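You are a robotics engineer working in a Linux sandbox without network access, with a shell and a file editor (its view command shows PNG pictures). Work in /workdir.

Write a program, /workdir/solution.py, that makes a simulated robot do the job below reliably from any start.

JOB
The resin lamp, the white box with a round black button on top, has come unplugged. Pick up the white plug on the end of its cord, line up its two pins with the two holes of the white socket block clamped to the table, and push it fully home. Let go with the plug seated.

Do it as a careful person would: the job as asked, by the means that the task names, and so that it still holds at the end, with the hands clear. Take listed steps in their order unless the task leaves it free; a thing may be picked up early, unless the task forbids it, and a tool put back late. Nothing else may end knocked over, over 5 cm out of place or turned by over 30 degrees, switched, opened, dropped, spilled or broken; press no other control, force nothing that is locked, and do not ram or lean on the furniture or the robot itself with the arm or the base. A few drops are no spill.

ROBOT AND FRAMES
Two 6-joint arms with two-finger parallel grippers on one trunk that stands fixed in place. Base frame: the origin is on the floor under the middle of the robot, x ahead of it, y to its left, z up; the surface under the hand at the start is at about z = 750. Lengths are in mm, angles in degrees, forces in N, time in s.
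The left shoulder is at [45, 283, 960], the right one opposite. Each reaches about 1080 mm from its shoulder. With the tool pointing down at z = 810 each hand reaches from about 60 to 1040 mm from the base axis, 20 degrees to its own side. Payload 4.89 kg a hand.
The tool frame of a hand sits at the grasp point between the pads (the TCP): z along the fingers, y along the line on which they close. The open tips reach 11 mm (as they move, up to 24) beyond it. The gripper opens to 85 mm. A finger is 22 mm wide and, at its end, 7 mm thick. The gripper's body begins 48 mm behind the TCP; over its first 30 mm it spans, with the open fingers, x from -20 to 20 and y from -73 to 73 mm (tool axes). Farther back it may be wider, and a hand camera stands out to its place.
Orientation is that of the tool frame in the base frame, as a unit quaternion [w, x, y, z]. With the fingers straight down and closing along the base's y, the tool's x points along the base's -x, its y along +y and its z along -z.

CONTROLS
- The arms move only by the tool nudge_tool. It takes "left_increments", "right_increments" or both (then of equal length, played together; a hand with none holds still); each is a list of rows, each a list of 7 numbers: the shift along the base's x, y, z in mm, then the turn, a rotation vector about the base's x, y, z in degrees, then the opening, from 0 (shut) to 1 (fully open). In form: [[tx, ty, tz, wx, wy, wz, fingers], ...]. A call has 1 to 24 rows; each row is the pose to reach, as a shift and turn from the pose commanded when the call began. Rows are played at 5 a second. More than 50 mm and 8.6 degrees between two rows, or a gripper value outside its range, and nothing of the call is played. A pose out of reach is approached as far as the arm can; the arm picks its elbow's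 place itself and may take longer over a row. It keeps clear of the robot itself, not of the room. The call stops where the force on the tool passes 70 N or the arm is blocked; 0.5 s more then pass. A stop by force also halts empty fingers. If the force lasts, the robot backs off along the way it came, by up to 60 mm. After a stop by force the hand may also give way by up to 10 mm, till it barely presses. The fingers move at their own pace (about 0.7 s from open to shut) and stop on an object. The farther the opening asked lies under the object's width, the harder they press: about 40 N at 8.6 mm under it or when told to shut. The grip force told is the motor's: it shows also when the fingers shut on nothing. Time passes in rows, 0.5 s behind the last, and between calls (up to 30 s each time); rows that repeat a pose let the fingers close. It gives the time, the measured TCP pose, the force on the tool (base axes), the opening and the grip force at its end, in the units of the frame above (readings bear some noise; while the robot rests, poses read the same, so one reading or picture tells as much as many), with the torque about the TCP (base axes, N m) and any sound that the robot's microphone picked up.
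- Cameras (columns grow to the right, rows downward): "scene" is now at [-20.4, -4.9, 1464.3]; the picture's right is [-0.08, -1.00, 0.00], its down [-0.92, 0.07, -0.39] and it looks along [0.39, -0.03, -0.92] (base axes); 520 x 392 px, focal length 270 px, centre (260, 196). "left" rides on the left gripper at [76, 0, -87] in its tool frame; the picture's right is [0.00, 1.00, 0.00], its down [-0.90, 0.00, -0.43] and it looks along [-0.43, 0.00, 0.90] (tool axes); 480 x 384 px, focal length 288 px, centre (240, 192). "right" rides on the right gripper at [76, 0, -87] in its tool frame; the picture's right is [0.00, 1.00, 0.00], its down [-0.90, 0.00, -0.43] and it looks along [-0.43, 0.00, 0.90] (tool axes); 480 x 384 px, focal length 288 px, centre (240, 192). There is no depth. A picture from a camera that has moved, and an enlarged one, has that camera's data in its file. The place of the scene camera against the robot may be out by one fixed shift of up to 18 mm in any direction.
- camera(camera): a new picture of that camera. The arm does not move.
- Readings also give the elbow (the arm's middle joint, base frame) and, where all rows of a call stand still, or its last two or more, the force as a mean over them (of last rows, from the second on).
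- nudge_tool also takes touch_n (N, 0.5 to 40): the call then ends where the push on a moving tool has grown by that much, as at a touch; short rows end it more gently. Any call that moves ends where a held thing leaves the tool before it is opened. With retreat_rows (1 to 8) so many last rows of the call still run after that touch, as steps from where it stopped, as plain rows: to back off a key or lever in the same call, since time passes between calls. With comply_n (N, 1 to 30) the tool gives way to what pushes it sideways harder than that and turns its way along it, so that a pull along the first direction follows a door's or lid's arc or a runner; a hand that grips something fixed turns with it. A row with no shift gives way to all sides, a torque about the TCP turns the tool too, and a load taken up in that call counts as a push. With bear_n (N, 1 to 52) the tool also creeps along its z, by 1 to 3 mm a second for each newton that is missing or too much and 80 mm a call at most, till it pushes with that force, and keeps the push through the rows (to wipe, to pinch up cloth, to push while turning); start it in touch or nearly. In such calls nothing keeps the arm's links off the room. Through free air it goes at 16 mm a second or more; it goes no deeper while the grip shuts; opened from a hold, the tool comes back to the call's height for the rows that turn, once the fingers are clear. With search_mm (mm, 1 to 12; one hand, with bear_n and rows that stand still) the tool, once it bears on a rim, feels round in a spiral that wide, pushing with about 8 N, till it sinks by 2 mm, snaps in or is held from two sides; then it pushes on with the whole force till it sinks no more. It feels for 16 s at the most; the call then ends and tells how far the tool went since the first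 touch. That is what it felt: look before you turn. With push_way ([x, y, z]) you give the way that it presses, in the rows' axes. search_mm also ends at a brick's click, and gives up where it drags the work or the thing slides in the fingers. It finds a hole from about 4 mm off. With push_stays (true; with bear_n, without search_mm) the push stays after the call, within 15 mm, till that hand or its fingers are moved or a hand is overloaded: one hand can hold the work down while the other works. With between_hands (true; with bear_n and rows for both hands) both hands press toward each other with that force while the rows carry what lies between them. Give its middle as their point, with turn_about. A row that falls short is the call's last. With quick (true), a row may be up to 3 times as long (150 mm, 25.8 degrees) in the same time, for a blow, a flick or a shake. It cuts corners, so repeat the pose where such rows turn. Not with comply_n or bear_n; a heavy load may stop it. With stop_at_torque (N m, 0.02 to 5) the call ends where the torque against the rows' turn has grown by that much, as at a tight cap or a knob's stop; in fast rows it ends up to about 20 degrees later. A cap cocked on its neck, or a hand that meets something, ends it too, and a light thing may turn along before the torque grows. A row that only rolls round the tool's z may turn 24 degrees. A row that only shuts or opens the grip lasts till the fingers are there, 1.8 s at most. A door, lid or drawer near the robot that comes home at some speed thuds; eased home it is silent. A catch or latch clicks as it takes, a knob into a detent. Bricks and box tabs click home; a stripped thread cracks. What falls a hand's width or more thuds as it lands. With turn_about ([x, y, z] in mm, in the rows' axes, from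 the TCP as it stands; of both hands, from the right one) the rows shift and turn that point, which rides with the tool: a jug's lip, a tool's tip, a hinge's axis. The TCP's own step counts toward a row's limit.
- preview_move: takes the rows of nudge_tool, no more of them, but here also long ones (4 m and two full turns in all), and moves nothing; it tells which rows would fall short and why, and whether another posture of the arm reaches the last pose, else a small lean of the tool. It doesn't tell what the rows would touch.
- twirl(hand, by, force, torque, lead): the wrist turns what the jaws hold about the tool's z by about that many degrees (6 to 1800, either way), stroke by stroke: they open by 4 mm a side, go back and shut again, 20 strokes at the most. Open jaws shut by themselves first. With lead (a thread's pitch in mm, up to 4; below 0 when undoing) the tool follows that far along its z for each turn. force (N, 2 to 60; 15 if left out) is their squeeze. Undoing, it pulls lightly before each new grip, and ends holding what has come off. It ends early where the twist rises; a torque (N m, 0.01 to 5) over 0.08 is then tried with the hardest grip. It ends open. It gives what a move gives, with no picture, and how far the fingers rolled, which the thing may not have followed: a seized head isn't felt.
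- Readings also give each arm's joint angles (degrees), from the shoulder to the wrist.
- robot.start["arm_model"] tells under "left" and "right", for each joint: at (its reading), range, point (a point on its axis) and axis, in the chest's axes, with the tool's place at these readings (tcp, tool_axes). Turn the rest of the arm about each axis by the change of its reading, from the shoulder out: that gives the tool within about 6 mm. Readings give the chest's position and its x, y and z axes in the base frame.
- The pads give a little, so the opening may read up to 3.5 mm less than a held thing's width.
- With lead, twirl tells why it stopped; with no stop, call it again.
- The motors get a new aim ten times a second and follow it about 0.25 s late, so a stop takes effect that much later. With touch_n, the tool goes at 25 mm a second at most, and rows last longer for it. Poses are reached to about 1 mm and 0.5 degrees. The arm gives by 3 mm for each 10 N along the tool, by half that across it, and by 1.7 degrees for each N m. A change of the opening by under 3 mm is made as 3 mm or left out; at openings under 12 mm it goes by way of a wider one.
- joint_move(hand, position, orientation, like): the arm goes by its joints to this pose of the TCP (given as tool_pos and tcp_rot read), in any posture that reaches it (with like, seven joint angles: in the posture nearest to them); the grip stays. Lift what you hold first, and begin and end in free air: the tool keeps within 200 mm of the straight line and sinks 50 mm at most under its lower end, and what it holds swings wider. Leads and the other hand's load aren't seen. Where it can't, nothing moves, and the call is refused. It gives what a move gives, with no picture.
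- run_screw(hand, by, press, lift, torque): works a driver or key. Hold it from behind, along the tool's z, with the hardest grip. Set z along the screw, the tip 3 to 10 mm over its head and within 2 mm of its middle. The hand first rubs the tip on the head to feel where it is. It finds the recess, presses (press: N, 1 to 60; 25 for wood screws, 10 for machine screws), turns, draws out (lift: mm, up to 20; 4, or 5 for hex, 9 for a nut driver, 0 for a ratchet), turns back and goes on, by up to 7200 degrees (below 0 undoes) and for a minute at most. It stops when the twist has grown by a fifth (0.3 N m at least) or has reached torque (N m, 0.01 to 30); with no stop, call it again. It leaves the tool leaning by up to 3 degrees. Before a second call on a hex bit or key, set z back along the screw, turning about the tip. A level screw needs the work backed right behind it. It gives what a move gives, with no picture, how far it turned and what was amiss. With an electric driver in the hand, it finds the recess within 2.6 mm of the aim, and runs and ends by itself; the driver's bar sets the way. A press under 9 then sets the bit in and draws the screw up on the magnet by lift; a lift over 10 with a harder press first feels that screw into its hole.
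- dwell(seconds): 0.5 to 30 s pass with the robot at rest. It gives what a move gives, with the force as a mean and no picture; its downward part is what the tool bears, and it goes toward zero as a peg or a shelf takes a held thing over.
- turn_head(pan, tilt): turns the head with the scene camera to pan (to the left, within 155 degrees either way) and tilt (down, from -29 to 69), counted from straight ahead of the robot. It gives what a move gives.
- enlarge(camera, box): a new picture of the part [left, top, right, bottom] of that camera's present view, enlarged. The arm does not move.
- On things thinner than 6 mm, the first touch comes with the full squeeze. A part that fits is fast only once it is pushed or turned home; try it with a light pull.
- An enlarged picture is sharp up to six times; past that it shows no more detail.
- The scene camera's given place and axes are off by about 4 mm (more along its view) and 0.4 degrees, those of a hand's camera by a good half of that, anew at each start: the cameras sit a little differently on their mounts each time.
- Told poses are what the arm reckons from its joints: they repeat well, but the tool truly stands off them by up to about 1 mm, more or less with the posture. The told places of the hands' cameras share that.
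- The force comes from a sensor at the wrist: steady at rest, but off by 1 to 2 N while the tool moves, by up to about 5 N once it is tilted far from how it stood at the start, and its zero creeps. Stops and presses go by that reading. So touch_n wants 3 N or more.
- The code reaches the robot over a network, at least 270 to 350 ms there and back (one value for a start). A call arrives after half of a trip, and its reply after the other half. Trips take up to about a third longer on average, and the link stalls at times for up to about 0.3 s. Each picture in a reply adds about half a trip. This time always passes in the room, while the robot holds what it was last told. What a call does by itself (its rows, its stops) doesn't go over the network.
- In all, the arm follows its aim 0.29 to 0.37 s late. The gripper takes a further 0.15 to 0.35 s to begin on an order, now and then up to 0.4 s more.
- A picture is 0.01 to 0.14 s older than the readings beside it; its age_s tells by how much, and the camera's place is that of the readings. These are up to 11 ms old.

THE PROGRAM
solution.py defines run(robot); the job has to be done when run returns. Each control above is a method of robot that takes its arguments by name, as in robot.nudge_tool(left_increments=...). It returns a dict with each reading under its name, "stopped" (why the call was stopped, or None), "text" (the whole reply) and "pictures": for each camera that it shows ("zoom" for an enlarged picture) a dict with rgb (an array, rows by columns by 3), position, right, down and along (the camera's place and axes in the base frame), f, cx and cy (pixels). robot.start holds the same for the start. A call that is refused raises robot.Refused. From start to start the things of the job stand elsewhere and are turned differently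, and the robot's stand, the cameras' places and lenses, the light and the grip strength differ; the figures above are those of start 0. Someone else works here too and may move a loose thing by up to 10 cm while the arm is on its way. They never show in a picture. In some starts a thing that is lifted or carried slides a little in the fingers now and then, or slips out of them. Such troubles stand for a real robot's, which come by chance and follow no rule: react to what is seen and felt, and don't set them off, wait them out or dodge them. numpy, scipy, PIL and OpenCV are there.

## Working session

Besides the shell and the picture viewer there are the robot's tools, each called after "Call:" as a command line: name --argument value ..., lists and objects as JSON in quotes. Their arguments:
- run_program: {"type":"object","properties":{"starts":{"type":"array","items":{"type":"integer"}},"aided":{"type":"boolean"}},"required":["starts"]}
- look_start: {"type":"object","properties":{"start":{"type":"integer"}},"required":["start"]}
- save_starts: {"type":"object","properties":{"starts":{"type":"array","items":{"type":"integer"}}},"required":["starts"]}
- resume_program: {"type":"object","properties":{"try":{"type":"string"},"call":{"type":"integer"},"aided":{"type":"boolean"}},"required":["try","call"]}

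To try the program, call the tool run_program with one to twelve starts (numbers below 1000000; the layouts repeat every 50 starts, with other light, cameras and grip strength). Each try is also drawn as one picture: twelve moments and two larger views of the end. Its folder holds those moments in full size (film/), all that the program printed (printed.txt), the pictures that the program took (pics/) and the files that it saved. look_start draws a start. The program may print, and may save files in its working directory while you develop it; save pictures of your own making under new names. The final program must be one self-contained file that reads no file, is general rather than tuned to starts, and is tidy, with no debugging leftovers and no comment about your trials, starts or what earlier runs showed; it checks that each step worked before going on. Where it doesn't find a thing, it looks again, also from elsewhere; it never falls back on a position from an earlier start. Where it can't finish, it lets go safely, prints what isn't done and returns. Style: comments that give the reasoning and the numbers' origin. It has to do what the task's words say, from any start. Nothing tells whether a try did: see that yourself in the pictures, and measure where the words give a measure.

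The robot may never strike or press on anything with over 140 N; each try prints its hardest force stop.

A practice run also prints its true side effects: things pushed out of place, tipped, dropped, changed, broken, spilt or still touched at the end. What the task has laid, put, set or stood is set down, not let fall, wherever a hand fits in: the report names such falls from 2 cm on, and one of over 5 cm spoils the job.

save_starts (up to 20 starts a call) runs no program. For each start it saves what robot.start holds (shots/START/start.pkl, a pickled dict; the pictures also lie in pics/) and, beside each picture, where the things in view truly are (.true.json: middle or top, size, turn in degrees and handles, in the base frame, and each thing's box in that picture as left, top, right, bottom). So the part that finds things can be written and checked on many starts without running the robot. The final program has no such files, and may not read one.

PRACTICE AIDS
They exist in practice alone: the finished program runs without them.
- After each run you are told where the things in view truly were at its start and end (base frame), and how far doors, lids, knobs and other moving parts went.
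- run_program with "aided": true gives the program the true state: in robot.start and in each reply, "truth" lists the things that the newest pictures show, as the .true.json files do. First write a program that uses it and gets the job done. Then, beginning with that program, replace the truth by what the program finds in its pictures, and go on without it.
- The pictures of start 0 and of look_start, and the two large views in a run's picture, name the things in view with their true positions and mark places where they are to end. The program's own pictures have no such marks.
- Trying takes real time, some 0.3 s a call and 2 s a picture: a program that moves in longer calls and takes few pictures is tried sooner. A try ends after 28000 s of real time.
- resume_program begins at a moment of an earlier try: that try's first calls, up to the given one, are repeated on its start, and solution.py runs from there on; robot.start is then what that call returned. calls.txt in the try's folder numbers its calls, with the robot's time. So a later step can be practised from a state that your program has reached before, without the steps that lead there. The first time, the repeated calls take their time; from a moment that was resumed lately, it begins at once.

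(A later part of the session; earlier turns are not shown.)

Call:
run_program --starts '[60024,61025,62026,63029,64032,65033,66036,67037,68038,69041,70044,71045]' --aided false

```text
start 60024: the program ran to its end; ended at 152 s after 74 calls; force stops 0; side effects: none; picture: runs/034_start60024/film.png
truly, at the start (base frame, mm): resin lamp plug middle [489.0, -165.0, 770.0], turned -34.0 degrees; socket middle [255.0, 60.0, 782.0], turned 90.0 degrees; clay roller crank middle [584.0, 193.0, 874.0], turned to 0.0 degrees (shut 0.0, open 360.0); back roller middle [556.0, 145.0, 855.0], turned to 0.0 degrees (shut 0.0, open 360.0); pink polymer clay slab middle [690.0, -30.0, 754.0], turned 96.0 degrees; sponge middle [565.0, -35.0, 766.0]; green paint pot lid middle [501.0, -369.0, 779.0], turned 90.0 degrees; blue paint pot lid middle [472.0, -438.0, 779.0], turned 90.0 degrees; resin pot lid middle [478.0, -309.0, 779.0], turned 90.0 degrees; green paint pot middle [501.0, -369.0, 765.0], turned 90.0 degrees; red paint pot lid middle [512.0, -492.0, 779.0], turned 90.0 degrees; blue paint pot middle [472.0, -438.0, 765.0], turned 90.0 degrees; banding wheel plate middle [335.0, -415.0, 800.0], turned to -0.0 degrees (shut 0.0, open 360.0); yellow clay ball middle [584.0, -350.0, 763.0]; rinsing cup middle [625.0, -272.0, 788.0], turned 90.0 degrees; red paint pot middle [512.0, -492.0, 765.0], turned 90.0 degrees
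truly, at the end (base frame, mm): resin lamp plug middle [255.0, 60.0, 796.0], turned 90.0 degrees; socket middle [255.0, 60.0, 782.0], turned 90.0 degrees; resin lamp cord middle [311.0, 0.0, 782.0]; paint brush middle [326.0, -584.0, 837.0], turned 90.0 degrees; paint brush middle [284.0, -599.0, 838.0], turned 91.0 degrees; paint brush middle [291.0, -556.0, 837.0], turned 90.0 degrees; resin lamp button middle [390.0, -140.0, 843.0], slid to -0.0 (shut 0.0, open 2.0); ball modelling tool middle [488.0, -684.0, 825.0], turned 116.0 degrees; glass tool jar middle [490.0, -689.0, 809.0], turned 111.0 degrees; brush cup middle [300.0, -580.0, 795.0], turned 90.0 degrees; yellow paint pot lid middle [485.0, -550.0, 779.0], turned 90.0 degrees; resin lamp middle [355.0, -190.0, 795.0], turned 90.0 degrees; yellow paint pot middle [485.0, -550.0, 765.0], turned 90.0 degrees; red paint pot lid middle [512.0, -492.0, 779.0], turned 90.0 degrees; banding wheel plate middle [335.0, -415.0, 800.0], turned to -0.0 degrees (shut 0.0, open 360.0); blue paint pot lid middle [472.0, -438.0, 779.0], turned 90.0 degrees
truly, parts that move: clay roller crank turns from 0 (shut) to 360 (open) degrees: 0 at the start, 0 to 0 on the way, 0 at the end; back roller turns from 0 (shut) to 360 (open) degrees: 0 at the start, 0 to 0 on the way, 0 at the end; banding wheel plate turns from 0 (shut) to 360 (open) degrees: -0 at the start, -0 to -0 on the way, -0 at the end; resin lamp button slides from 0 (shut) to 2 (open) mm: -0 at the start, -0 to -0 on the way, -0 at the end; resin lamp drawer slides from 0 (shut) to 100 (open) mm: 0 at the start, 0 to 0 on the way, 0 at the end
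The plug is home.

start 61025: the program ran to its end; ended at 135 s after 71 calls; force stops 0; side effects: none; picture: runs/034_start61025/film.png
truly, at the start (base frame, mm): resin lamp plug middle [577.0, 98.0, 771.0], turned 71.0 degrees; socket middle [355.0, 60.0, 782.0], turned 90.0 degrees; resin lamp button middle [490.0, -140.0, 843.0], slid to -0.0 (shut 0.0, open 2.0); resin lamp middle [455.0, -190.0, 795.0], turned 90.0 degrees; resin lamp drawer middle [492.0, -190.0, 774.0], slid to 0.0 (shut 0.0, open 100.0); clay roller crank middle [684.0, 193.0, 874.0], turned to 0.0 degrees (shut 0.0, open 360.0); resin lamp cord middle [538.0, -6.0, 764.0]; sponge middle [665.0, -35.0, 766.0]; resin pot lid middle [578.0, -309.0, 779.0], turned 90.0 degrees; back roller middle [656.0, 145.0, 855.0], turned to 0.0 degrees (shut 0.0, open 360.0); resin pot middle [578.0, -309.0, 765.0], turned 90.0 degrees; rinsing cup middle [725.0, -272.0, 788.0], turned 90.0 degrees; green paint pot lid middle [601.0, -369.0, 779.0], turned 90.0 degrees; green paint pot middle [601.0, -369.0, 765.0], turned 90.0 degrees; yellow clay ball middle [684.0, -350.0, 763.0]; pink polymer clay slab middle [790.0, -30.0, 754.0], turned 96.0 degrees
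truly, at the end (base frame, mm): resin lamp plug middle [355.0, 60.0, 796.0], turned 90.0 degrees; socket middle [355.0, 60.0, 782.0], turned 90.0 degrees; resin lamp cord middle [467.0, 3.0, 779.0]; paint brush middle [384.0, -600.0, 838.0], turned 91.0 degrees; paint brush middle [426.0, -585.0, 837.0], turned 90.0 degrees; paint brush middle [391.0, -556.0, 837.0], turned 90.0 degrees; resin lamp button middle [496.0, -140.0, 843.0], slid to -0.0 (shut 0.0, open 2.0); brush cup middle [400.0, -580.0, 795.0], turned 90.0 degrees; resin lamp middle [459.0, -188.0, 795.0], turned 87.0 degrees; ball modelling tool middle [587.0, -684.0, 825.0], turned 116.0 degrees; banding wheel plate middle [435.0, -415.0, 800.0], turned to -0.0 degrees (shut 0.0, open 360.0); glass tool jar middle [590.0, -689.0, 809.0], turned 111.0 degrees; back roller middle [656.0, 145.0, 855.0], turned to 0.0 degrees (shut 0.0, open 360.0); resin lamp drawer middle [496.0, -190.0, 774.0], slid to 0.0 (shut 0.0, open 100.0); yellow paint pot lid middle [585.0, -550.0, 779.0], turned 90.0 degrees; toothpick middle [345.0, -735.0, 751.0], turned 88.0 degrees
truly, parts that move: resin lamp button slides from 0 (shut) to 2 (open) mm: -0 at the start, -0 to -0 on the way, -0 at the end; resin lamp drawer slides from 0 (shut) to 100 (open) mm: 0 at the start, 0 to 0 on the way, 0 at the end; clay roller crank turns from 0 (shut) to 360 (open) degrees: 0 at the start, 0 to 0 on the way, 0 at the end; back roller turns from 0 (shut) to 360 (open) degrees: 0 at the start, 0 to 0 on the way, 0 at the end; banding wheel plate turns from 0 (shut) to 360 (open) degrees: -0 at the start, -0 to -0 on the way, -0 at the end
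The plug is home.

start 62026: the program ran to its end; ended at 132 s after 70 calls; force stops 0; side effects: none; picture: runs/034_start62026/film.png
truly, at the start (base frame, mm): resin lamp plug middle [322.0, 142.0, 771.0], turned 48.0 degrees; socket middle [305.0, 60.0, 782.0], turned 90.0 degrees; back roller middle [606.0, 145.0, 855.0], turned to 0.0 degrees (shut 0.0, open 360.0); sponge middle [615.0, -35.0, 766.0]; clay roller crank middle [634.0, 193.0, 874.0], turned to 0.0 degrees (shut 0.0, open 360.0); resin lamp button middle [440.0, -140.0, 843.0], slid to -0.0 (shut 0.0, open 2.0); pink polymer clay slab middle [740.0, -30.0, 754.0], turned 96.0 degrees; resin lamp drawer middle [442.0, -190.0, 774.0], slid to 0.0 (shut 0.0, open 100.0); resin lamp middle [405.0, -190.0, 795.0], turned 90.0 degrees; resin lamp cord middle [350.0, 7.0, 763.0]; rinsing cup middle [675.0, -272.0, 788.0], turned 90.0 degrees; resin pot lid middle [528.0, -309.0, 779.0], turned 90.0 degrees; yellow clay ball middle [634.0, -350.0, 763.0]; clay disc middle [739.0, -321.0, 754.0], turned 90.0 degrees; green paint pot lid middle [551.0, -369.0, 779.0], turned 90.0 degrees; green paint pot middle [551.0, -369.0, 765.0], turned 90.0 degrees
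truly, at the end (base frame, mm): resin lamp plug middle [305.0, 60.0, 796.0], turned 90.0 degrees; socket middle [305.0, 60.0, 782.0], turned 90.0 degrees; resin lamp cord middle [350.0, -2.0, 768.0]; paint brush middle [376.0, -585.0, 837.0], turned 90.0 degrees; paint brush middle [334.0, -600.0, 838.0], turned 91.0 degrees; paint brush middle [341.0, -556.0, 837.0], turned 90.0 degrees; resin lamp button middle [440.0, -140.0, 843.0], slid to -0.0 (shut 0.0, open 2.0); brush cup middle [350.0, -580.0, 795.0], turned 90.0 degrees; ball modelling tool middle [537.0, -684.0, 825.0], turned 116.0 degrees; resin lamp middle [405.0, -190.0, 795.0], turned 90.0 degrees; glass tool jar middle [540.0, -689.0, 809.0], turned 111.0 degrees; yellow paint pot lid middle [535.0, -550.0, 779.0], turned 90.0 degrees; banding wheel plate middle [385.0, -415.0, 800.0], turned to -0.0 degrees (shut 0.0, open 360.0); yellow paint pot middle [535.0, -550.0, 765.0], turned 90.0 degrees; resin lamp drawer middle [442.0, -190.0, 774.0], slid to 0.0 (shut 0.0, open 100.0); red paint pot lid middle [562.0, -492.0, 779.0], turned 90.0 degrees
truly, parts that move: back roller turns from 0 (shut) to 360 (open) degrees: 0 at the start, 0 to 0 on the way, 0 at the end; clay roller crank turns from 0 (shut) to 360 (open) degrees: 0 at the start, 0 to 0 on the way, 0 at the end; resin lamp button slides from 0 (shut) to 2 (open) mm: -0 at the start, -0 to -0 on the way, -0 at the end; resin lamp drawer slides from 0 (shut) to 100 (open) mm: 0 at the start, 0 to 0 on the way, 0 at the end; banding wheel plate turns from 0 (shut) to 360 (open) degrees: -0 at the start, -0 to -0 on the way, -0 at the end
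The plug is home.

start 63029: the program ran to its end; ended at 153 s after 75 calls; force stops 0; side effects: none; picture: runs/034_start63029/film.png
truly, at the start (base frame, mm): resin lamp plug middle [523.0, -122.0, 771.0], turned -13.0 degrees; socket middle [305.0, 60.0, 782.0], turned 90.0 degrees; clay roller crank middle [634.0, 193.0, 874.0], turned to 0.0 degrees (shut 0.0, open 360.0); back roller middle [606.0, 145.0, 855.0], turned to 0.0 degrees (shut 0.0, open 360.0); green paint pot lid middle [551.0, -369.0, 779.0], turned 90.0 degrees; rinsing cup middle [675.0, -272.0, 788.0], turned 90.0 degrees; yellow clay ball middle [634.0, -350.0, 763.0]; resin pot lid middle [528.0, -309.0, 779.0], turned 90.0 degrees; blue paint pot lid middle [522.0, -438.0, 779.0], turned 90.0 degrees; green paint pot middle [551.0, -369.0, 765.0], turned 90.0 degrees; red paint pot lid middle [562.0, -492.0, 779.0], turned 90.0 degrees; blue paint pot middle [522.0, -438.0, 765.0], turned 90.0 degrees; clay disc middle [740.0, -390.0, 754.0], turned 90.0 degrees; red paint pot middle [562.0, -492.0, 765.0], turned 90.0 degrees; clay disc middle [740.0, -320.0, 754.0], turned 90.0 degrees; yellow paint pot lid middle [535.0, -550.0, 779.0], turned 90.0 degrees
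truly, at the end (base frame, mm): resin lamp plug middle [305.0, 60.0, 796.0], turned 90.0 degrees; socket middle [305.0, 60.0, 782.0], turned 90.0 degrees; paint brush middle [376.0, -584.0, 837.0], turned 90.0 degrees; resin lamp cord middle [398.0, -21.0, 787.0]; paint brush middle [334.0, -599.0, 838.0], turned 91.0 degrees; paint brush middle [341.0, -556.0, 837.0], turned 90.0 degrees; brush cup middle [350.0, -580.0, 795.0], turned 90.0 degrees; ball modelling tool middle [538.0, -684.0, 825.0], turned 116.0 degrees; resin lamp button middle [440.0, -140.0, 843.0], slid to -0.0 (shut 0.0, open 2.0); glass tool jar middle [540.0, -689.0, 809.0], turned 111.0 degrees; yellow paint pot lid middle [535.0, -550.0, 779.0], turned 90.0 degrees; resin lamp middle [405.0, -190.0, 795.0], turned 90.0 degrees; banding wheel plate middle [385.0, -415.0, 800.0], turned to -0.0 degrees (shut 0.0, open 360.0); yellow paint pot middle [535.0, -550.0, 765.0], turned 90.0 degrees; red paint pot lid middle [562.0, -492.0, 779.0], turned 90.0 degrees; blue paint pot lid middle [522.0, -438.0, 779.0], turned 90.0 degrees
truly, parts that move: clay roller crank turns from 0 (shut) to 360 (open) degrees: 0 at the start, 0 to 0 on the way, 0 at the end; back roller turns from 0 (shut) to 360 (open) degrees: 0 at the start, 0 to 0 on the way, 0 at the end; banding wheel plate turns from 0 (shut) to 360 (open) degrees: -0 at the start, -0 to -0 on the way, -0 at the end; resin lamp button slides from 0 (shut) to 2 (open) mm: -0 at the start, -0 to -0 on the way, -0 at the end; resin lamp drawer slides from 0 (shut) to 100 (open) mm: 0 at the start, 0 to 0 on the way, 0 at the end
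The plug is home.

start 64032: the program ran to its end; ended at 136 s after 71 calls; force stops 0; side effects: none; picture: runs/034_start64032/film.png
truly, at the start (base frame, mm): resin lamp plug middle [432.0, 147.0, 771.0], turned 52.0 degrees; socket middle [305.0, 110.0, 782.0], turned 90.0 degrees; resin lamp button middle [440.0, -90.0, 843.0], slid to -0.0 (shut 0.0, open 2.0); clay roller crank middle [634.0, 243.0, 874.0], turned to 0.0 degrees (shut 0.0, open 360.0); resin lamp cord middle [467.0, 36.0, 772.0]; back roller middle [606.0, 195.0, 855.0], turned to 0.0 degrees (shut 0.0, open 360.0); resin lamp middle [405.0, -140.0, 795.0], turned 90.0 degrees; resin lamp drawer middle [442.0, -140.0, 774.0], slid to 0.0 (shut 0.0, open 100.0); sponge middle [615.0, 15.0, 766.0]; resin pot lid middle [528.0, -259.0, 779.0], turned 90.0 degrees; pink polymer clay slab middle [740.0, 20.0, 754.0], turned 96.0 degrees; resin pot middle [528.0, -259.0, 765.0], turned 90.0 degrees; rinsing cup middle [675.0, -222.0, 788.0], turned 90.0 degrees
truly, at the end (base frame, mm): resin lamp plug middle [305.0, 110.0, 796.0], turned 90.0 degrees; socket middle [305.0, 110.0, 782.0], turned 90.0 degrees; resin lamp cord middle [409.0, 56.0, 786.0]; paint brush middle [376.0, -535.0, 837.0], turned 90.0 degrees; paint brush middle [334.0, -550.0, 838.0], turned 91.0 degrees; paint brush middle [341.0, -506.0, 837.0], turned 90.0 degrees; resin lamp button middle [440.0, -90.0, 843.0], slid to -0.0 (shut 0.0, open 2.0); ball modelling tool middle [537.0, -634.0, 825.0], turned 116.0 degrees; brush cup middle [350.0, -530.0, 795.0], turned 90.0 degrees; resin lamp middle [405.0, -140.0, 795.0], turned 90.0 degrees; glass tool jar middle [540.0, -639.0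, 809.0], turned 111.0 degrees; resin lamp drawer middle [442.0, -140.0, 774.0], slid to 0.0 (shut 0.0, open 100.0); yellow paint pot lid middle [535.0, -500.0, 779.0], turned 90.0 degrees; short white cord middle [417.0, -705.0, 751.0]; small paint pot lid middle [454.0, -729.0, 760.0], turned 90.0 degrees; white cord middle [405.0, -717.0, 751.0]
truly, parts that move: resin lamp button slides from 0 (shut) to 2 (open) mm: -0 at the start, -0 to -0 on the way, -0 at the end; clay roller crank turns from 0 (shut) to 360 (open) degrees: 0 at the start, 0 to 0 on the way, 0 at the end; back roller turns from 0 (shut) to 360 (open) degrees: 0 at the start, 0 to 0 on the way, 0 at the end; resin lamp drawer slides from 0 (shut) to 100 (open) mm: 0 at the start, 0 to 0 on the way, 0 at the end; banding wheel plate turns from 0 (shut) to 360 (open) degrees: -0 at the start, -0 to -0 on the way, -0 at the end
The plug is home.

start 65033: the program ran to its end; ended at 126 s after 72 calls; force stops 0; side effects: none; picture: runs/034_start65033/film.png
truly, at the start (base frame, mm): resin lamp plug middle [394.0, 65.0, 771.0], turned 96.0 degrees; socket middle [305.0, 110.0, 782.0], turned 90.0 degrees; resin lamp button middle [440.0, -90.0, 843.0], slid to -0.0 (shut 0.0, open 2.0); sponge middle [615.0, 15.0, 766.0]; back roller middle [606.0, 195.0, 855.0], turned to 0.0 degrees (shut 0.0, open 360.0); resin lamp middle [405.0, -140.0, 795.0], turned 90.0 degrees; resin lamp drawer middle [442.0, -140.0, 774.0], slid to 0.0 (shut 0.0, open 100.0); clay roller crank middle [634.0, 243.0, 874.0], turned to 0.0 degrees (shut 0.0, open 360.0); pink polymer clay slab middle [740.0, 20.0, 754.0], turned 96.0 degrees; rinsing cup middle [675.0, -222.0,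 788.0], turned 90.0 degrees; resin lamp cord middle [365.0, 41.0, 758.0]; resin pot lid middle [528.0, -259.0, 779.0], turned 90.0 degrees; resin pot middle [528.0, -259.0, 765.0], turned 90.0 degrees; green paint pot lid middle [551.0, -319.0, 779.0], turned 90.0 degrees; yellow clay ball middle [634.0, -300.0, 763.0]; green paint pot middle [551.0, -319.0, 765.0], turned 90.0 degrees
truly, at the end (base frame, mm): resin lamp plug middle [305.0, 110.0, 796.0], turned 90.0 degrees; socket middle [305.0, 110.0, 782.0], turned 90.0 degrees; resin lamp cord middle [346.0, 52.0, 767.0]; paint brush middle [376.0, -535.0, 837.0], turned 90.0 degrees; paint brush middle [334.0, -550.0, 838.0], turned 91.0 degrees; paint brush middle [341.0, -506.0, 837.0], turned 90.0 degrees; resin lamp button middle [440.0, -90.0, 843.0], slid to -0.0 (shut 0.0, open 2.0); ball modelling tool middle [537.0, -634.0, 825.0], turned 116.0 degrees; cone modelling tool middle [547.0, -627.0, 826.0], turned 129.0 degrees; brush cup middle [350.0, -530.0, 795.0], turned 90.0 degrees; resin lamp middle [405.0, -140.0, 795.0], turned 90.0 degrees; glass tool jar middle [540.0, -639.0, 809.0], turned 111.0 degrees; back roller middle [606.0, 195.0, 855.0], turned to 0.0 degrees (shut 0.0, open 360.0); resin lamp drawer middle [442.0, -140.0, 774.0], slid to 0.0 (shut 0.0, open 100.0); yellow paint pot lid middle [535.0, -500.0, 779.0], turned 90.0 degrees; short white cord middle [417.0, -705.0, 751.0]
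truly, parts that move: resin lamp button slides from 0 (shut) to 2 (open) mm: -0 at the start, -0 to -0 on the way, -0 at the end; back roller turns from 0 (shut) to 360 (open) degrees: 0 at the start, 0 to 0 on the way, 0 at the end; resin lamp drawer slides from 0 (shut) to 100 (open) mm: 0 at the start, 0 to 0 on the way, 0 at the end; clay roller crank turns from 0 (shut) to 360 (open) degrees: 0 at the start, 0 to 0 on the way, 0 at the end; banding wheel plate turns from 0 (shut) to 360 (open) degrees: -0 at the start, -0 to -0 on the way, -0 at the end
The plug is home.

start 66036: the program ran to its end; ended at 145 s after 79 calls; force stops 0; side effects: none; picture: runs/034_start66036/film.png
truly, at the start (base frame, mm): resin lamp plug middle [444.0, 132.0, 771.0], turned 82.0 degrees; socket middle [305.0, 60.0, 782.0], turned 90.0 degrees; resin lamp button middle [440.0, -140.0, 843.0], slid to -0.0 (shut 0.0, open 2.0); back roller middle [606.0, 145.0, 855.0], turned to 0.0 degrees (shut 0.0, open 360.0); sponge middle [615.0, -35.0, 766.0]; clay roller crank middle [634.0, 193.0, 874.0], turned to 0.0 degrees (shut 0.0, open 360.0); resin lamp cord middle [454.0, 20.0, 763.0]; resin lamp middle [405.0, -190.0, 795.0], turned 90.0 degrees; resin lamp drawer middle [442.0, -190.0, 774.0], slid to 0.0 (shut 0.0, open 100.0); pink polymer clay slab middle [740.0, -30.0, 754.0], turned 96.0 degrees; rinsing cup middle [675.0, -272.0, 788.0], turned 90.0 degrees; resin pot lid middle [528.0, -309.0, 779.0], turned 90.0 degrees; resin pot middle [528.0, -309.0, 765.0], turned 90.0 degrees; green paint pot lid middle [551.0, -369.0, 779.0], turned 90.0 degrees; yellow clay ball middle [634.0, -350.0, 763.0]; green paint pot middle [551.0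, -369.0, 765.0], turned 90.0 degrees
truly, at the end (base frame, mm): resin lamp plug middle [305.0, 60.0, 796.0], turned 90.0 degrees; socket middle [305.0, 60.0, 782.0], turned 90.0 degrees; resin lamp cord middle [405.0, 11.0, 780.0]; paint brush middle [376.0, -585.0, 837.0], turned 90.0 degrees; paint brush middle [334.0, -600.0, 838.0], turned 91.0 degrees; paint brush middle [341.0, -556.0, 837.0], turned 90.0 degrees; resin lamp button middle [440.0, -140.0, 843.0], slid to -0.0 (shut 0.0, open 2.0); brush cup middle [350.0, -580.0, 795.0], turned 90.0 degrees; ball modelling tool middle [537.0, -684.0, 825.0], turned 116.0 degrees; resin lamp middle [405.0, -190.0, 795.0], turned 90.0 degrees; glass tool jar middle [540.0, -689.0, 809.0], turned 111.0 degrees; yellow paint pot lid middle [535.0, -550.0, 779.0], turned 90.0 degrees; banding wheel plate middle [385.0, -415.0, 800.0], turned to -0.0 degrees (shut 0.0, open 360.0); resin lamp drawer middle [442.0, -190.0, 774.0], slid to 0.0 (shut 0.0, open 100.0); yellow paint pot middle [535.0, -550.0, 765.0], turned 90.0 degrees; red paint pot lid middle [562.0, -492.0, 779.0], turned 90.0 degrees
truly, parts that move: resin lamp button slides from 0 (shut) to 2 (open) mm: -0 at the start, -0 to -0 on the way, -0 at the end; back roller turns from 0 (shut) to 360 (open) degrees: 0 at the start, 0 to 0 on the way, 0 at the end; clay roller crank turns from 0 (shut) to 360 (open) degrees: 0 at the start, 0 to 0 on the way, 0 at the end; resin lamp drawer slides from 0 (shut) to 100 (open) mm: 0 at the start, 0 to 0 on the way, 0 at the end; banding wheel plate turns from 0 (shut) to 360 (open) degrees: -0 at the start, -0 to -0 on the way, -0 at the end
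The plug is home.

start 67037: the program ran to its end; ended at 133 s after 72 calls; force stops 0; side effects: none; picture: runs/034_start67037/film.png
truly, at the start (base frame, mm): resin lamp plug middle [333.0, 10.0, 771.0], turned 50.0 degrees; socket middle [255.0, 60.0, 782.0], turned 90.0 degrees; back roller middle [556.0, 145.0, 855.0], turned to 0.0 degrees (shut 0.0, open 360.0); clay roller crank middle [584.0, 193.0, 874.0], turned to 0.0 degrees (shut 0.0, open 360.0); cone modelling tool middle [497.0, -677.0, 826.0], turned 129.0 degrees; red paint pot lid middle [512.0, -492.0, 779.0], turned 90.0 degrees; ball modelling tool middle [488.0, -684.0, 825.0], turned 116.0 degrees; yellow paint pot lid middle [485.0, -550.0, 779.0], turned 90.0 degrees; red paint pot middle [512.0, -492.0, 765.0], turned 90.0 degrees; blue paint pot lid middle [472.0, -438.0, 779.0], turned 90.0 degrees; yellow paint pot middle [485.0, -550.0, 765.0], turned 90.0 degrees; sponge middle [565.0, -35.0, 766.0]; glass tool jar middle [490.0, -689.0, 809.0], turned 111.0 degrees; dry clay tile middle [640.0, -515.0, 754.0], turned 98.0 degrees; resin lamp button middle [390.0, -140.0, 843.0], slid to -0.0 (shut 0.0, open 2.0); blue paint pot middle [472.0, -438.0, 765.0], turned 90.0 degrees
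truly, at the end (base frame, mm): resin lamp plug middle [255.0, 60.0, 796.0], turned 90.0 degrees; socket middle [255.0, 60.0, 782.0], turned 90.0 degrees; resin lamp cord middle [296.0, 2.0, 766.0]; paint brush middle [326.0, -584.0, 837.0], turned 90.0 degrees; paint brush middle [284.0, -599.0, 838.0], turned 91.0 degrees; paint brush middle [291.0, -556.0, 837.0], turned 90.0 degrees; ball modelling tool middle [488.0, -684.0, 825.0], turned 116.0 degrees; resin lamp button middle [390.0, -140.0, 843.0], slid to -0.0 (shut 0.0, open 2.0); glass tool jar middle [490.0, -689.0, 809.0], turned 111.0 degrees; brush cup middle [300.0, -580.0, 795.0], turned 90.0 degrees; yellow paint pot lid middle [485.0, -550.0, 779.0], turned 90.0 degrees; back roller middle [556.0, 145.0, 855.0], turned to 0.0 degrees (shut 0.0, open 360.0); yellow paint pot middle [485.0, -550.0, 765.0], turned 90.0 degrees; red paint pot lid middle [512.0, -492.0, 779.0], turned 90.0 degrees; banding wheel plate middle [335.0, -415.0, 800.0], turned to -0.0 degrees (shut 0.0, open 360.0); resin lamp middle [355.0, -190.0, 795.0], turned 90.0 degrees
truly, parts that move: back roller turns from 0 (shut) to 360 (open) degrees: 0 at the start, 0 to 0 on the way, 0 at the end; clay roller crank turns from 0 (shut) to 360 (open) degrees: 0 at the start, 0 to 0 on the way, 0 at the end; resin lamp button slides from 0 (shut) to 2 (open) mm: -0 at the start, -0 to -0 on the way, -0 at the end; banding wheel plate turns from 0 (shut) to 360 (open) degrees: -0 at the start, -0 to -0 on the way, -0 at the end; resin lamp drawer slides from 0 (shut) to 100 (open) mm: 0 at the start, 0 to 0 on the way, 0 at the end
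The plug is home.

start 68038: the program ran to its end; ended at 215 s after 115 calls; force stops 0; side effects: none; picture: runs/034_start68038/film.png
truly, at the start (base frame, mm): resin lamp plug middle [303.0, 130.0, 771.0], turned 12.0 degrees; socket middle [305.0, 10.0, 782.0], turned 90.0 degrees; resin lamp button middle [440.0, -190.0, 843.0], slid to -0.0 (shut 0.0, open 2.0); clay roller crank middle [634.0, 143.0, 874.0], turned to 0.0 degrees (shut 0.0, open 360.0); back roller middle [606.0, 95.0, 855.0], turned to 0.0 degrees (shut 0.0, open 360.0); sponge middle [615.0, -85.0, 766.0]; resin lamp middle [405.0, -240.0, 795.0], turned 90.0 degrees; resin lamp drawer middle [442.0, -240.0, 774.0], slid to 0.0 (shut 0.0, open 100.0); resin lamp cord middle [368.0, -17.0, 775.0]; rinsing cup middle [675.0, -322.0, 788.0], turned 90.0 degrees; resin pot lid middle [528.0, -359.0, 779.0], turned 90.0 degrees; pink polymer clay slab middle [740.0, -80.0, 754.0], turned 96.0 degrees; resin pot middle [528.0, -359.0, 765.0], turned 90.0 degrees; green paint pot lid middle [551.0, -419.0, 779.0], turned 90.0 degrees; yellow clay ball middle [634.0, -400.0, 763.0]; green paint pot middle [551.0, -419.0, 765.0], turned 90.0 degrees
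truly, at the end (base frame, mm): resin lamp plug middle [305.0, 10.0, 796.0], turned 90.0 degrees; socket middle [305.0, 10.0, 782.0], turned 90.0 degrees; resin lamp cord middle [398.0, -36.0, 782.0]; paint brush middle [376.0, -634.0, 837.0], turned 90.0 degrees; paint brush middle [341.0, -606.0, 837.0], turned 90.0 degrees; paint brush middle [334.0, -649.0, 838.0], turned 91.0 degrees; resin lamp button middle [440.0, -190.0, 843.0], slid to -0.0 (shut 0.0, open 2.0); brush cup middle [350.0, -630.0, 795.0], turned 90.0 degrees; resin lamp middle [405.0, -240.0, 795.0], turned 90.0 degrees; banding wheel plate middle [385.0, -465.0, 800.0], turned to -0.0 degrees (shut 0.0, open 360.0); ball modelling tool middle [538.0, -734.0, 825.0], turned 116.0 degrees; cone modelling tool middle [547.0, -727.0, 826.0], turned 129.0 degrees; yellow paint pot lid middle [535.0, -600.0, 779.0], turned 90.0 degrees; resin lamp drawer middle [442.0, -240.0, 774.0], slid to 0.0 (shut 0.0, open 100.0); glass tool jar middle [540.0, -739.0, 809.0], turned 111.0 degrees; blue paint pot lid middle [522.0, -488.0, 779.0], turned 90.0 degrees
truly, parts that move: resin lamp button slides from 0 (shut) to 2 (open) mm: -0 at the start, -0 to -0 on the way, -0 at the end; clay roller crank turns from 0 (shut) to 360 (open) degrees: 0 at the start, 0 to 0 on the way, 0 at the end; back roller turns from 0 (shut) to 360 (open) degrees: 0 at the start, 0 to 0 on the way, 0 at the end; resin lamp drawer slides from 0 (shut) to 100 (open) mm: 0 at the start, 0 to 0 on the way, 0 at the end; banding wheel plate turns from 0 (shut) to 360 (open) degrees: -0 at the start, -0 to -0 on the way, -0 at the end
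Starting over: the plug slipped out of the fingers.
The plug is home.

start 69041: the program ran to its end; ended at 127 s after 72 calls; force stops 0; side effects: none; picture: runs/034_start69041/film.png
truly, at the start (base frame, mm): resin lamp plug middle [397.0, 84.0, 771.0], turned -86.0 degrees; socket middle [305.0, 10.0, 782.0], turned 90.0 degrees; clay roller crank middle [634.0, 143.0, 874.0], turned to 0.0 degrees (shut 0.0, open 360.0); resin lamp button middle [440.0, -190.0, 843.0], slid to -0.0 (shut 0.0, open 2.0); rinsing cup middle [675.0, -322.0, 788.0], turned 90.0 degrees; sponge middle [615.0, -85.0, 766.0]; back roller middle [606.0, 95.0, 855.0], turned to 0.0 degrees (shut 0.0, open 360.0); resin pot lid middle [528.0, -359.0, 779.0], turned 90.0 degrees; pink polymer clay slab middle [740.0, -80.0, 754.0], turned 96.0 degrees; resin pot middle [528.0, -359.0, 765.0], turned 90.0 degrees; yellow clay ball middle [634.0, -400.0, 763.0]; resin lamp middle [405.0, -240.0, 795.0], turned 90.0 degrees; clay disc middle [739.0, -371.0, 754.0], turned 90.0 degrees; green paint pot lid middle [551.0, -419.0, 779.0], turned 90.0 degrees; green paint pot middle [551.0, -419.0, 765.0], turned 90.0 degrees; clay disc middle [740.0, -441.0, 754.0], turned 90.0 degrees
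truly, at the end (base frame, mm): resin lamp plug middle [305.0, 10.0, 796.0], turned 90.0 degrees; socket middle [305.0, 10.0, 782.0], turned 90.0 degrees; resin lamp cord middle [395.0, -51.0, 805.0]; paint brush middle [376.0, -635.0, 837.0], turned 90.0 degrees; paint brush middle [341.0, -606.0, 837.0], turned 90.0 degrees; paint brush middle [334.0, -650.0, 838.0], turned 91.0 degrees; resin lamp button middle [440.0, -190.0, 843.0], slid to -0.0 (shut 0.0, open 2.0); brush cup middle [350.0, -630.0, 795.0], turned 90.0 degrees; resin lamp middle [405.0, -240.0, 795.0], turned 90.0 degrees; banding wheel plate middle [385.0, -465.0, 800.0], turned to -0.0 degrees (shut 0.0, open 360.0); ball modelling tool middle [537.0, -734.0, 825.0], turned 116.0 degrees; cone modelling tool middle [547.0, -727.0, 826.0], turned 129.0 degrees; yellow paint pot lid middle [535.0, -600.0, 779.0], turned 90.0 degrees; resin lamp drawer middle [442.0, -240.0, 774.0], slid to 0.0 (shut 0.0, open 100.0); glass tool jar middle [540.0, -739.0, 809.0], turned 111.0 degrees; blue paint pot lid middle [522.0, -488.0, 779.0], turned 90.0 degrees
truly, parts that move: clay roller crank turns from 0 (shut) to 360 (open) degrees: 0 at the start, 0 to 0 on the way, 0 at the end; resin lamp button slides from 0 (shut) to 2 (open) mm: -0 at the start, -0 to -0 on the way, -0 at the end; back roller turns from 0 (shut) to 360 (open) degrees: 0 at the start, 0 to 0 on the way, 0 at the end; banding wheel plate turns from 0 (shut) to 360 (open) degrees: -0 at the start, -0 to -0 on the way, -0 at the end; resin lamp drawer slides from 0 (shut) to 100 (open) mm: 0 at the start, 0 to 0 on the way, 0 at the end
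The plug is home.

start 70044: the program ran to its end; ended at 140 s after 71 calls; force stops 0; side effects: none; picture: runs/034_start70044/film.png
truly, at the start (base frame, mm): resin lamp plug middle [407.0, 216.0, 771.0], turned 39.0 degrees; socket middle [305.0, 110.0, 782.0], turned 90.0 degrees; resin lamp button middle [440.0, -90.0, 843.0], slid to -0.0 (shut 0.0, open 2.0); back roller middle [606.0, 195.0, 855.0], turned to 0.0 degrees (shut 0.0, open 360.0); sponge middle [615.0, 15.0, 766.0]; clay roller crank middle [634.0, 243.0, 874.0], turned to 0.0 degrees (shut 0.0, open 360.0); resin lamp cord middle [437.0, 73.0, 770.0]; resin lamp middle [405.0, -140.0, 795.0], turned 90.0 degrees; resin lamp drawer middle [442.0, -140.0, 774.0], slid to 0.0 (shut 0.0, open 100.0); pink polymer clay slab middle [740.0, 20.0, 754.0], turned 96.0 degrees; rinsing cup middle [675.0, -222.0, 788.0], turned 90.0 degrees; resin pot lid middle [528.0, -259.0, 779.0], turned 90.0 degrees; resin pot middle [528.0, -259.0, 765.0], turned 90.0 degrees; green paint pot lid middle [551.0, -319.0, 779.0], turned 90.0 degrees; yellow clay ball middle [634.0, -300.0, 763.0]; green paint pot middle [551.0, -319.0, 765.0], turned 90.0 degrees
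truly, at the end (base frame, mm): resin lamp plug middle [305.0, 110.0, 796.0], turned 90.0 degrees; socket middle [305.0, 110.0, 782.0], turned 90.0 degrees; resin lamp cord middle [404.0, 61.0, 781.0]; paint brush middle [376.0, -535.0, 837.0], turned 90.0 degrees; paint brush middle [334.0, -550.0, 838.0], turned 91.0 degrees; paint brush middle [341.0, -506.0, 837.0], turned 90.0 degrees; resin lamp button middle [440.0, -90.0, 843.0], slid to -0.0 (shut 0.0, open 2.0); ball modelling tool middle [537.0, -634.0, 825.0], turned 116.0 degrees; resin lamp middle [405.0, -140.0, 795.0], turned 90.0 degrees; brush cup middle [350.0, -530.0, 795.0], turned 90.0 degrees; glass tool jar middle [540.0, -639.0, 809.0], turned 111.0 degrees; resin lamp drawer middle [442.0, -140.0, 774.0], slid to 0.0 (shut 0.0, open 100.0); yellow paint pot lid middle [535.0, -500.0, 779.0], turned 90.0 degrees; short white cord middle [417.0, -705.0, 751.0]; small paint pot lid middle [454.0, -729.0, 760.0], turned 90.0 degrees; white cord middle [405.0, -717.0, 751.0]
truly, parts that move: resin lamp button slides from 0 (shut) to 2 (open) mm: -0 at the start, -0 to -0 on the way, -0 at the end; back roller turns from 0 (shut) to 360 (open) degrees: 0 at the start, 0 to 0 on the way, 0 at the end; clay roller crank turns from 0 (shut) to 360 (open) degrees: 0 at the start, 0 to 0 on the way, 0 at the end; resin lamp drawer slides from 0 (shut) to 100 (open) mm: 0 at the start, 0 to 0 on the way, 0 at the end; banding wheel plate turns from 0 (shut) to 360 (open) degrees: -0 at the start, -0 to -0 on the way, -0 at the end
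The plug is home.

start 71045: the program ran to its end; ended at 125 s after 69 calls; force stops 0; side effects: none; picture: runs/034_start71045/film.png
truly, at the start (base frame, mm): resin lamp plug middle [394.0, -29.0, 771.0], turned -155.0 degrees; socket middle [305.0, 10.0, 782.0], turned 90.0 degrees; resin lamp button middle [440.0, -190.0, 843.0], slid to -0.0 (shut 0.0, open 2.0); clay roller crank middle [634.0, 143.0, 874.0], turned to 0.0 degrees (shut 0.0, open 360.0); rinsing cup middle [675.0, -322.0, 788.0], turned 90.0 degrees; sponge middle [615.0, -85.0, 766.0]; back roller middle [606.0, 95.0, 855.0], turned to 0.0 degrees (shut 0.0, open 360.0); resin lamp middle [405.0, -240.0, 795.0], turned 90.0 degrees; resin pot lid middle [528.0, -359.0, 779.0], turned 90.0 degrees; resin lamp drawer middle [442.0, -240.0, 774.0], slid to 0.0 (shut 0.0, open 100.0); resin pot middle [528.0, -359.0, 765.0], turned 90.0 degrees; pink polymer clay slab middle [740.0, -80.0, 754.0], turned 96.0 degrees; green paint pot lid middle [551.0, -419.0, 779.0], turned 90.0 degrees; yellow clay ball middle [634.0, -400.0, 763.0]; green paint pot middle [551.0, -419.0, 765.0], turned 90.0 degrees; clay disc middle [739.0, -371.0, 754.0], turned 90.0 degrees
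truly, at the end (base frame, mm): resin lamp plug middle [305.0, 10.0, 796.0], turned 90.0 degrees; socket middle [305.0, 10.0, 782.0], turned 90.0 degrees; resin lamp cord middle [350.0, -53.0, 770.0]; paint brush middle [376.0, -635.0, 837.0], turned 90.0 degrees; paint brush middle [341.0, -606.0, 837.0], turned 90.0 degrees; paint brush middle [334.0, -650.0, 838.0], turned 91.0 degrees; resin lamp button middle [440.0, -190.0, 843.0], slid to -0.0 (shut 0.0, open 2.0); brush cup middle [350.0, -630.0, 795.0], turned 90.0 degrees; resin lamp middle [405.0, -240.0, 795.0], turned 90.0 degrees; banding wheel plate middle [385.0, -465.0, 800.0], turned to -0.0 degrees (shut 0.0, open 360.0); ball modelling tool middle [537.0, -734.0, 825.0], turned 116.0 degrees; cone modelling tool middle [547.0, -727.0, 826.0], turned 129.0 degrees; yellow paint pot lid middle [535.0, -600.0, 779.0], turned 90.0 degrees; glass tool jar middle [540.0, -739.0, 809.0], turned 111.0 degrees; blue paint pot lid middle [522.0, -488.0, 779.0], turned 90.0 degrees; yellow paint pot middle [535.0, -600.0, 765.0], turned 90.0 degrees
truly, parts that move: resin lamp button slides from 0 (shut) to 2 (open) mm: -0 at the start, -0 to -0 on the way, -0 at the end; clay roller crank turns from 0 (shut) to 360 (open) degrees: 0 at the start, 0 to 0 on the way, 0 at the end; back roller turns from 0 (shut) to 360 (open) degrees: 0 at the start, 0 to 0 on the way, 0 at the end; resin lamp drawer slides from 0 (shut) to 100 (open) mm: 0 at the start, 0 to 0 on the way, 0 at the end; banding wheel plate turns from 0 (shut) to 360 (open) degrees: -0 at the start, -0 to -0 on the way, -0 at the end
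The plug is home.
```

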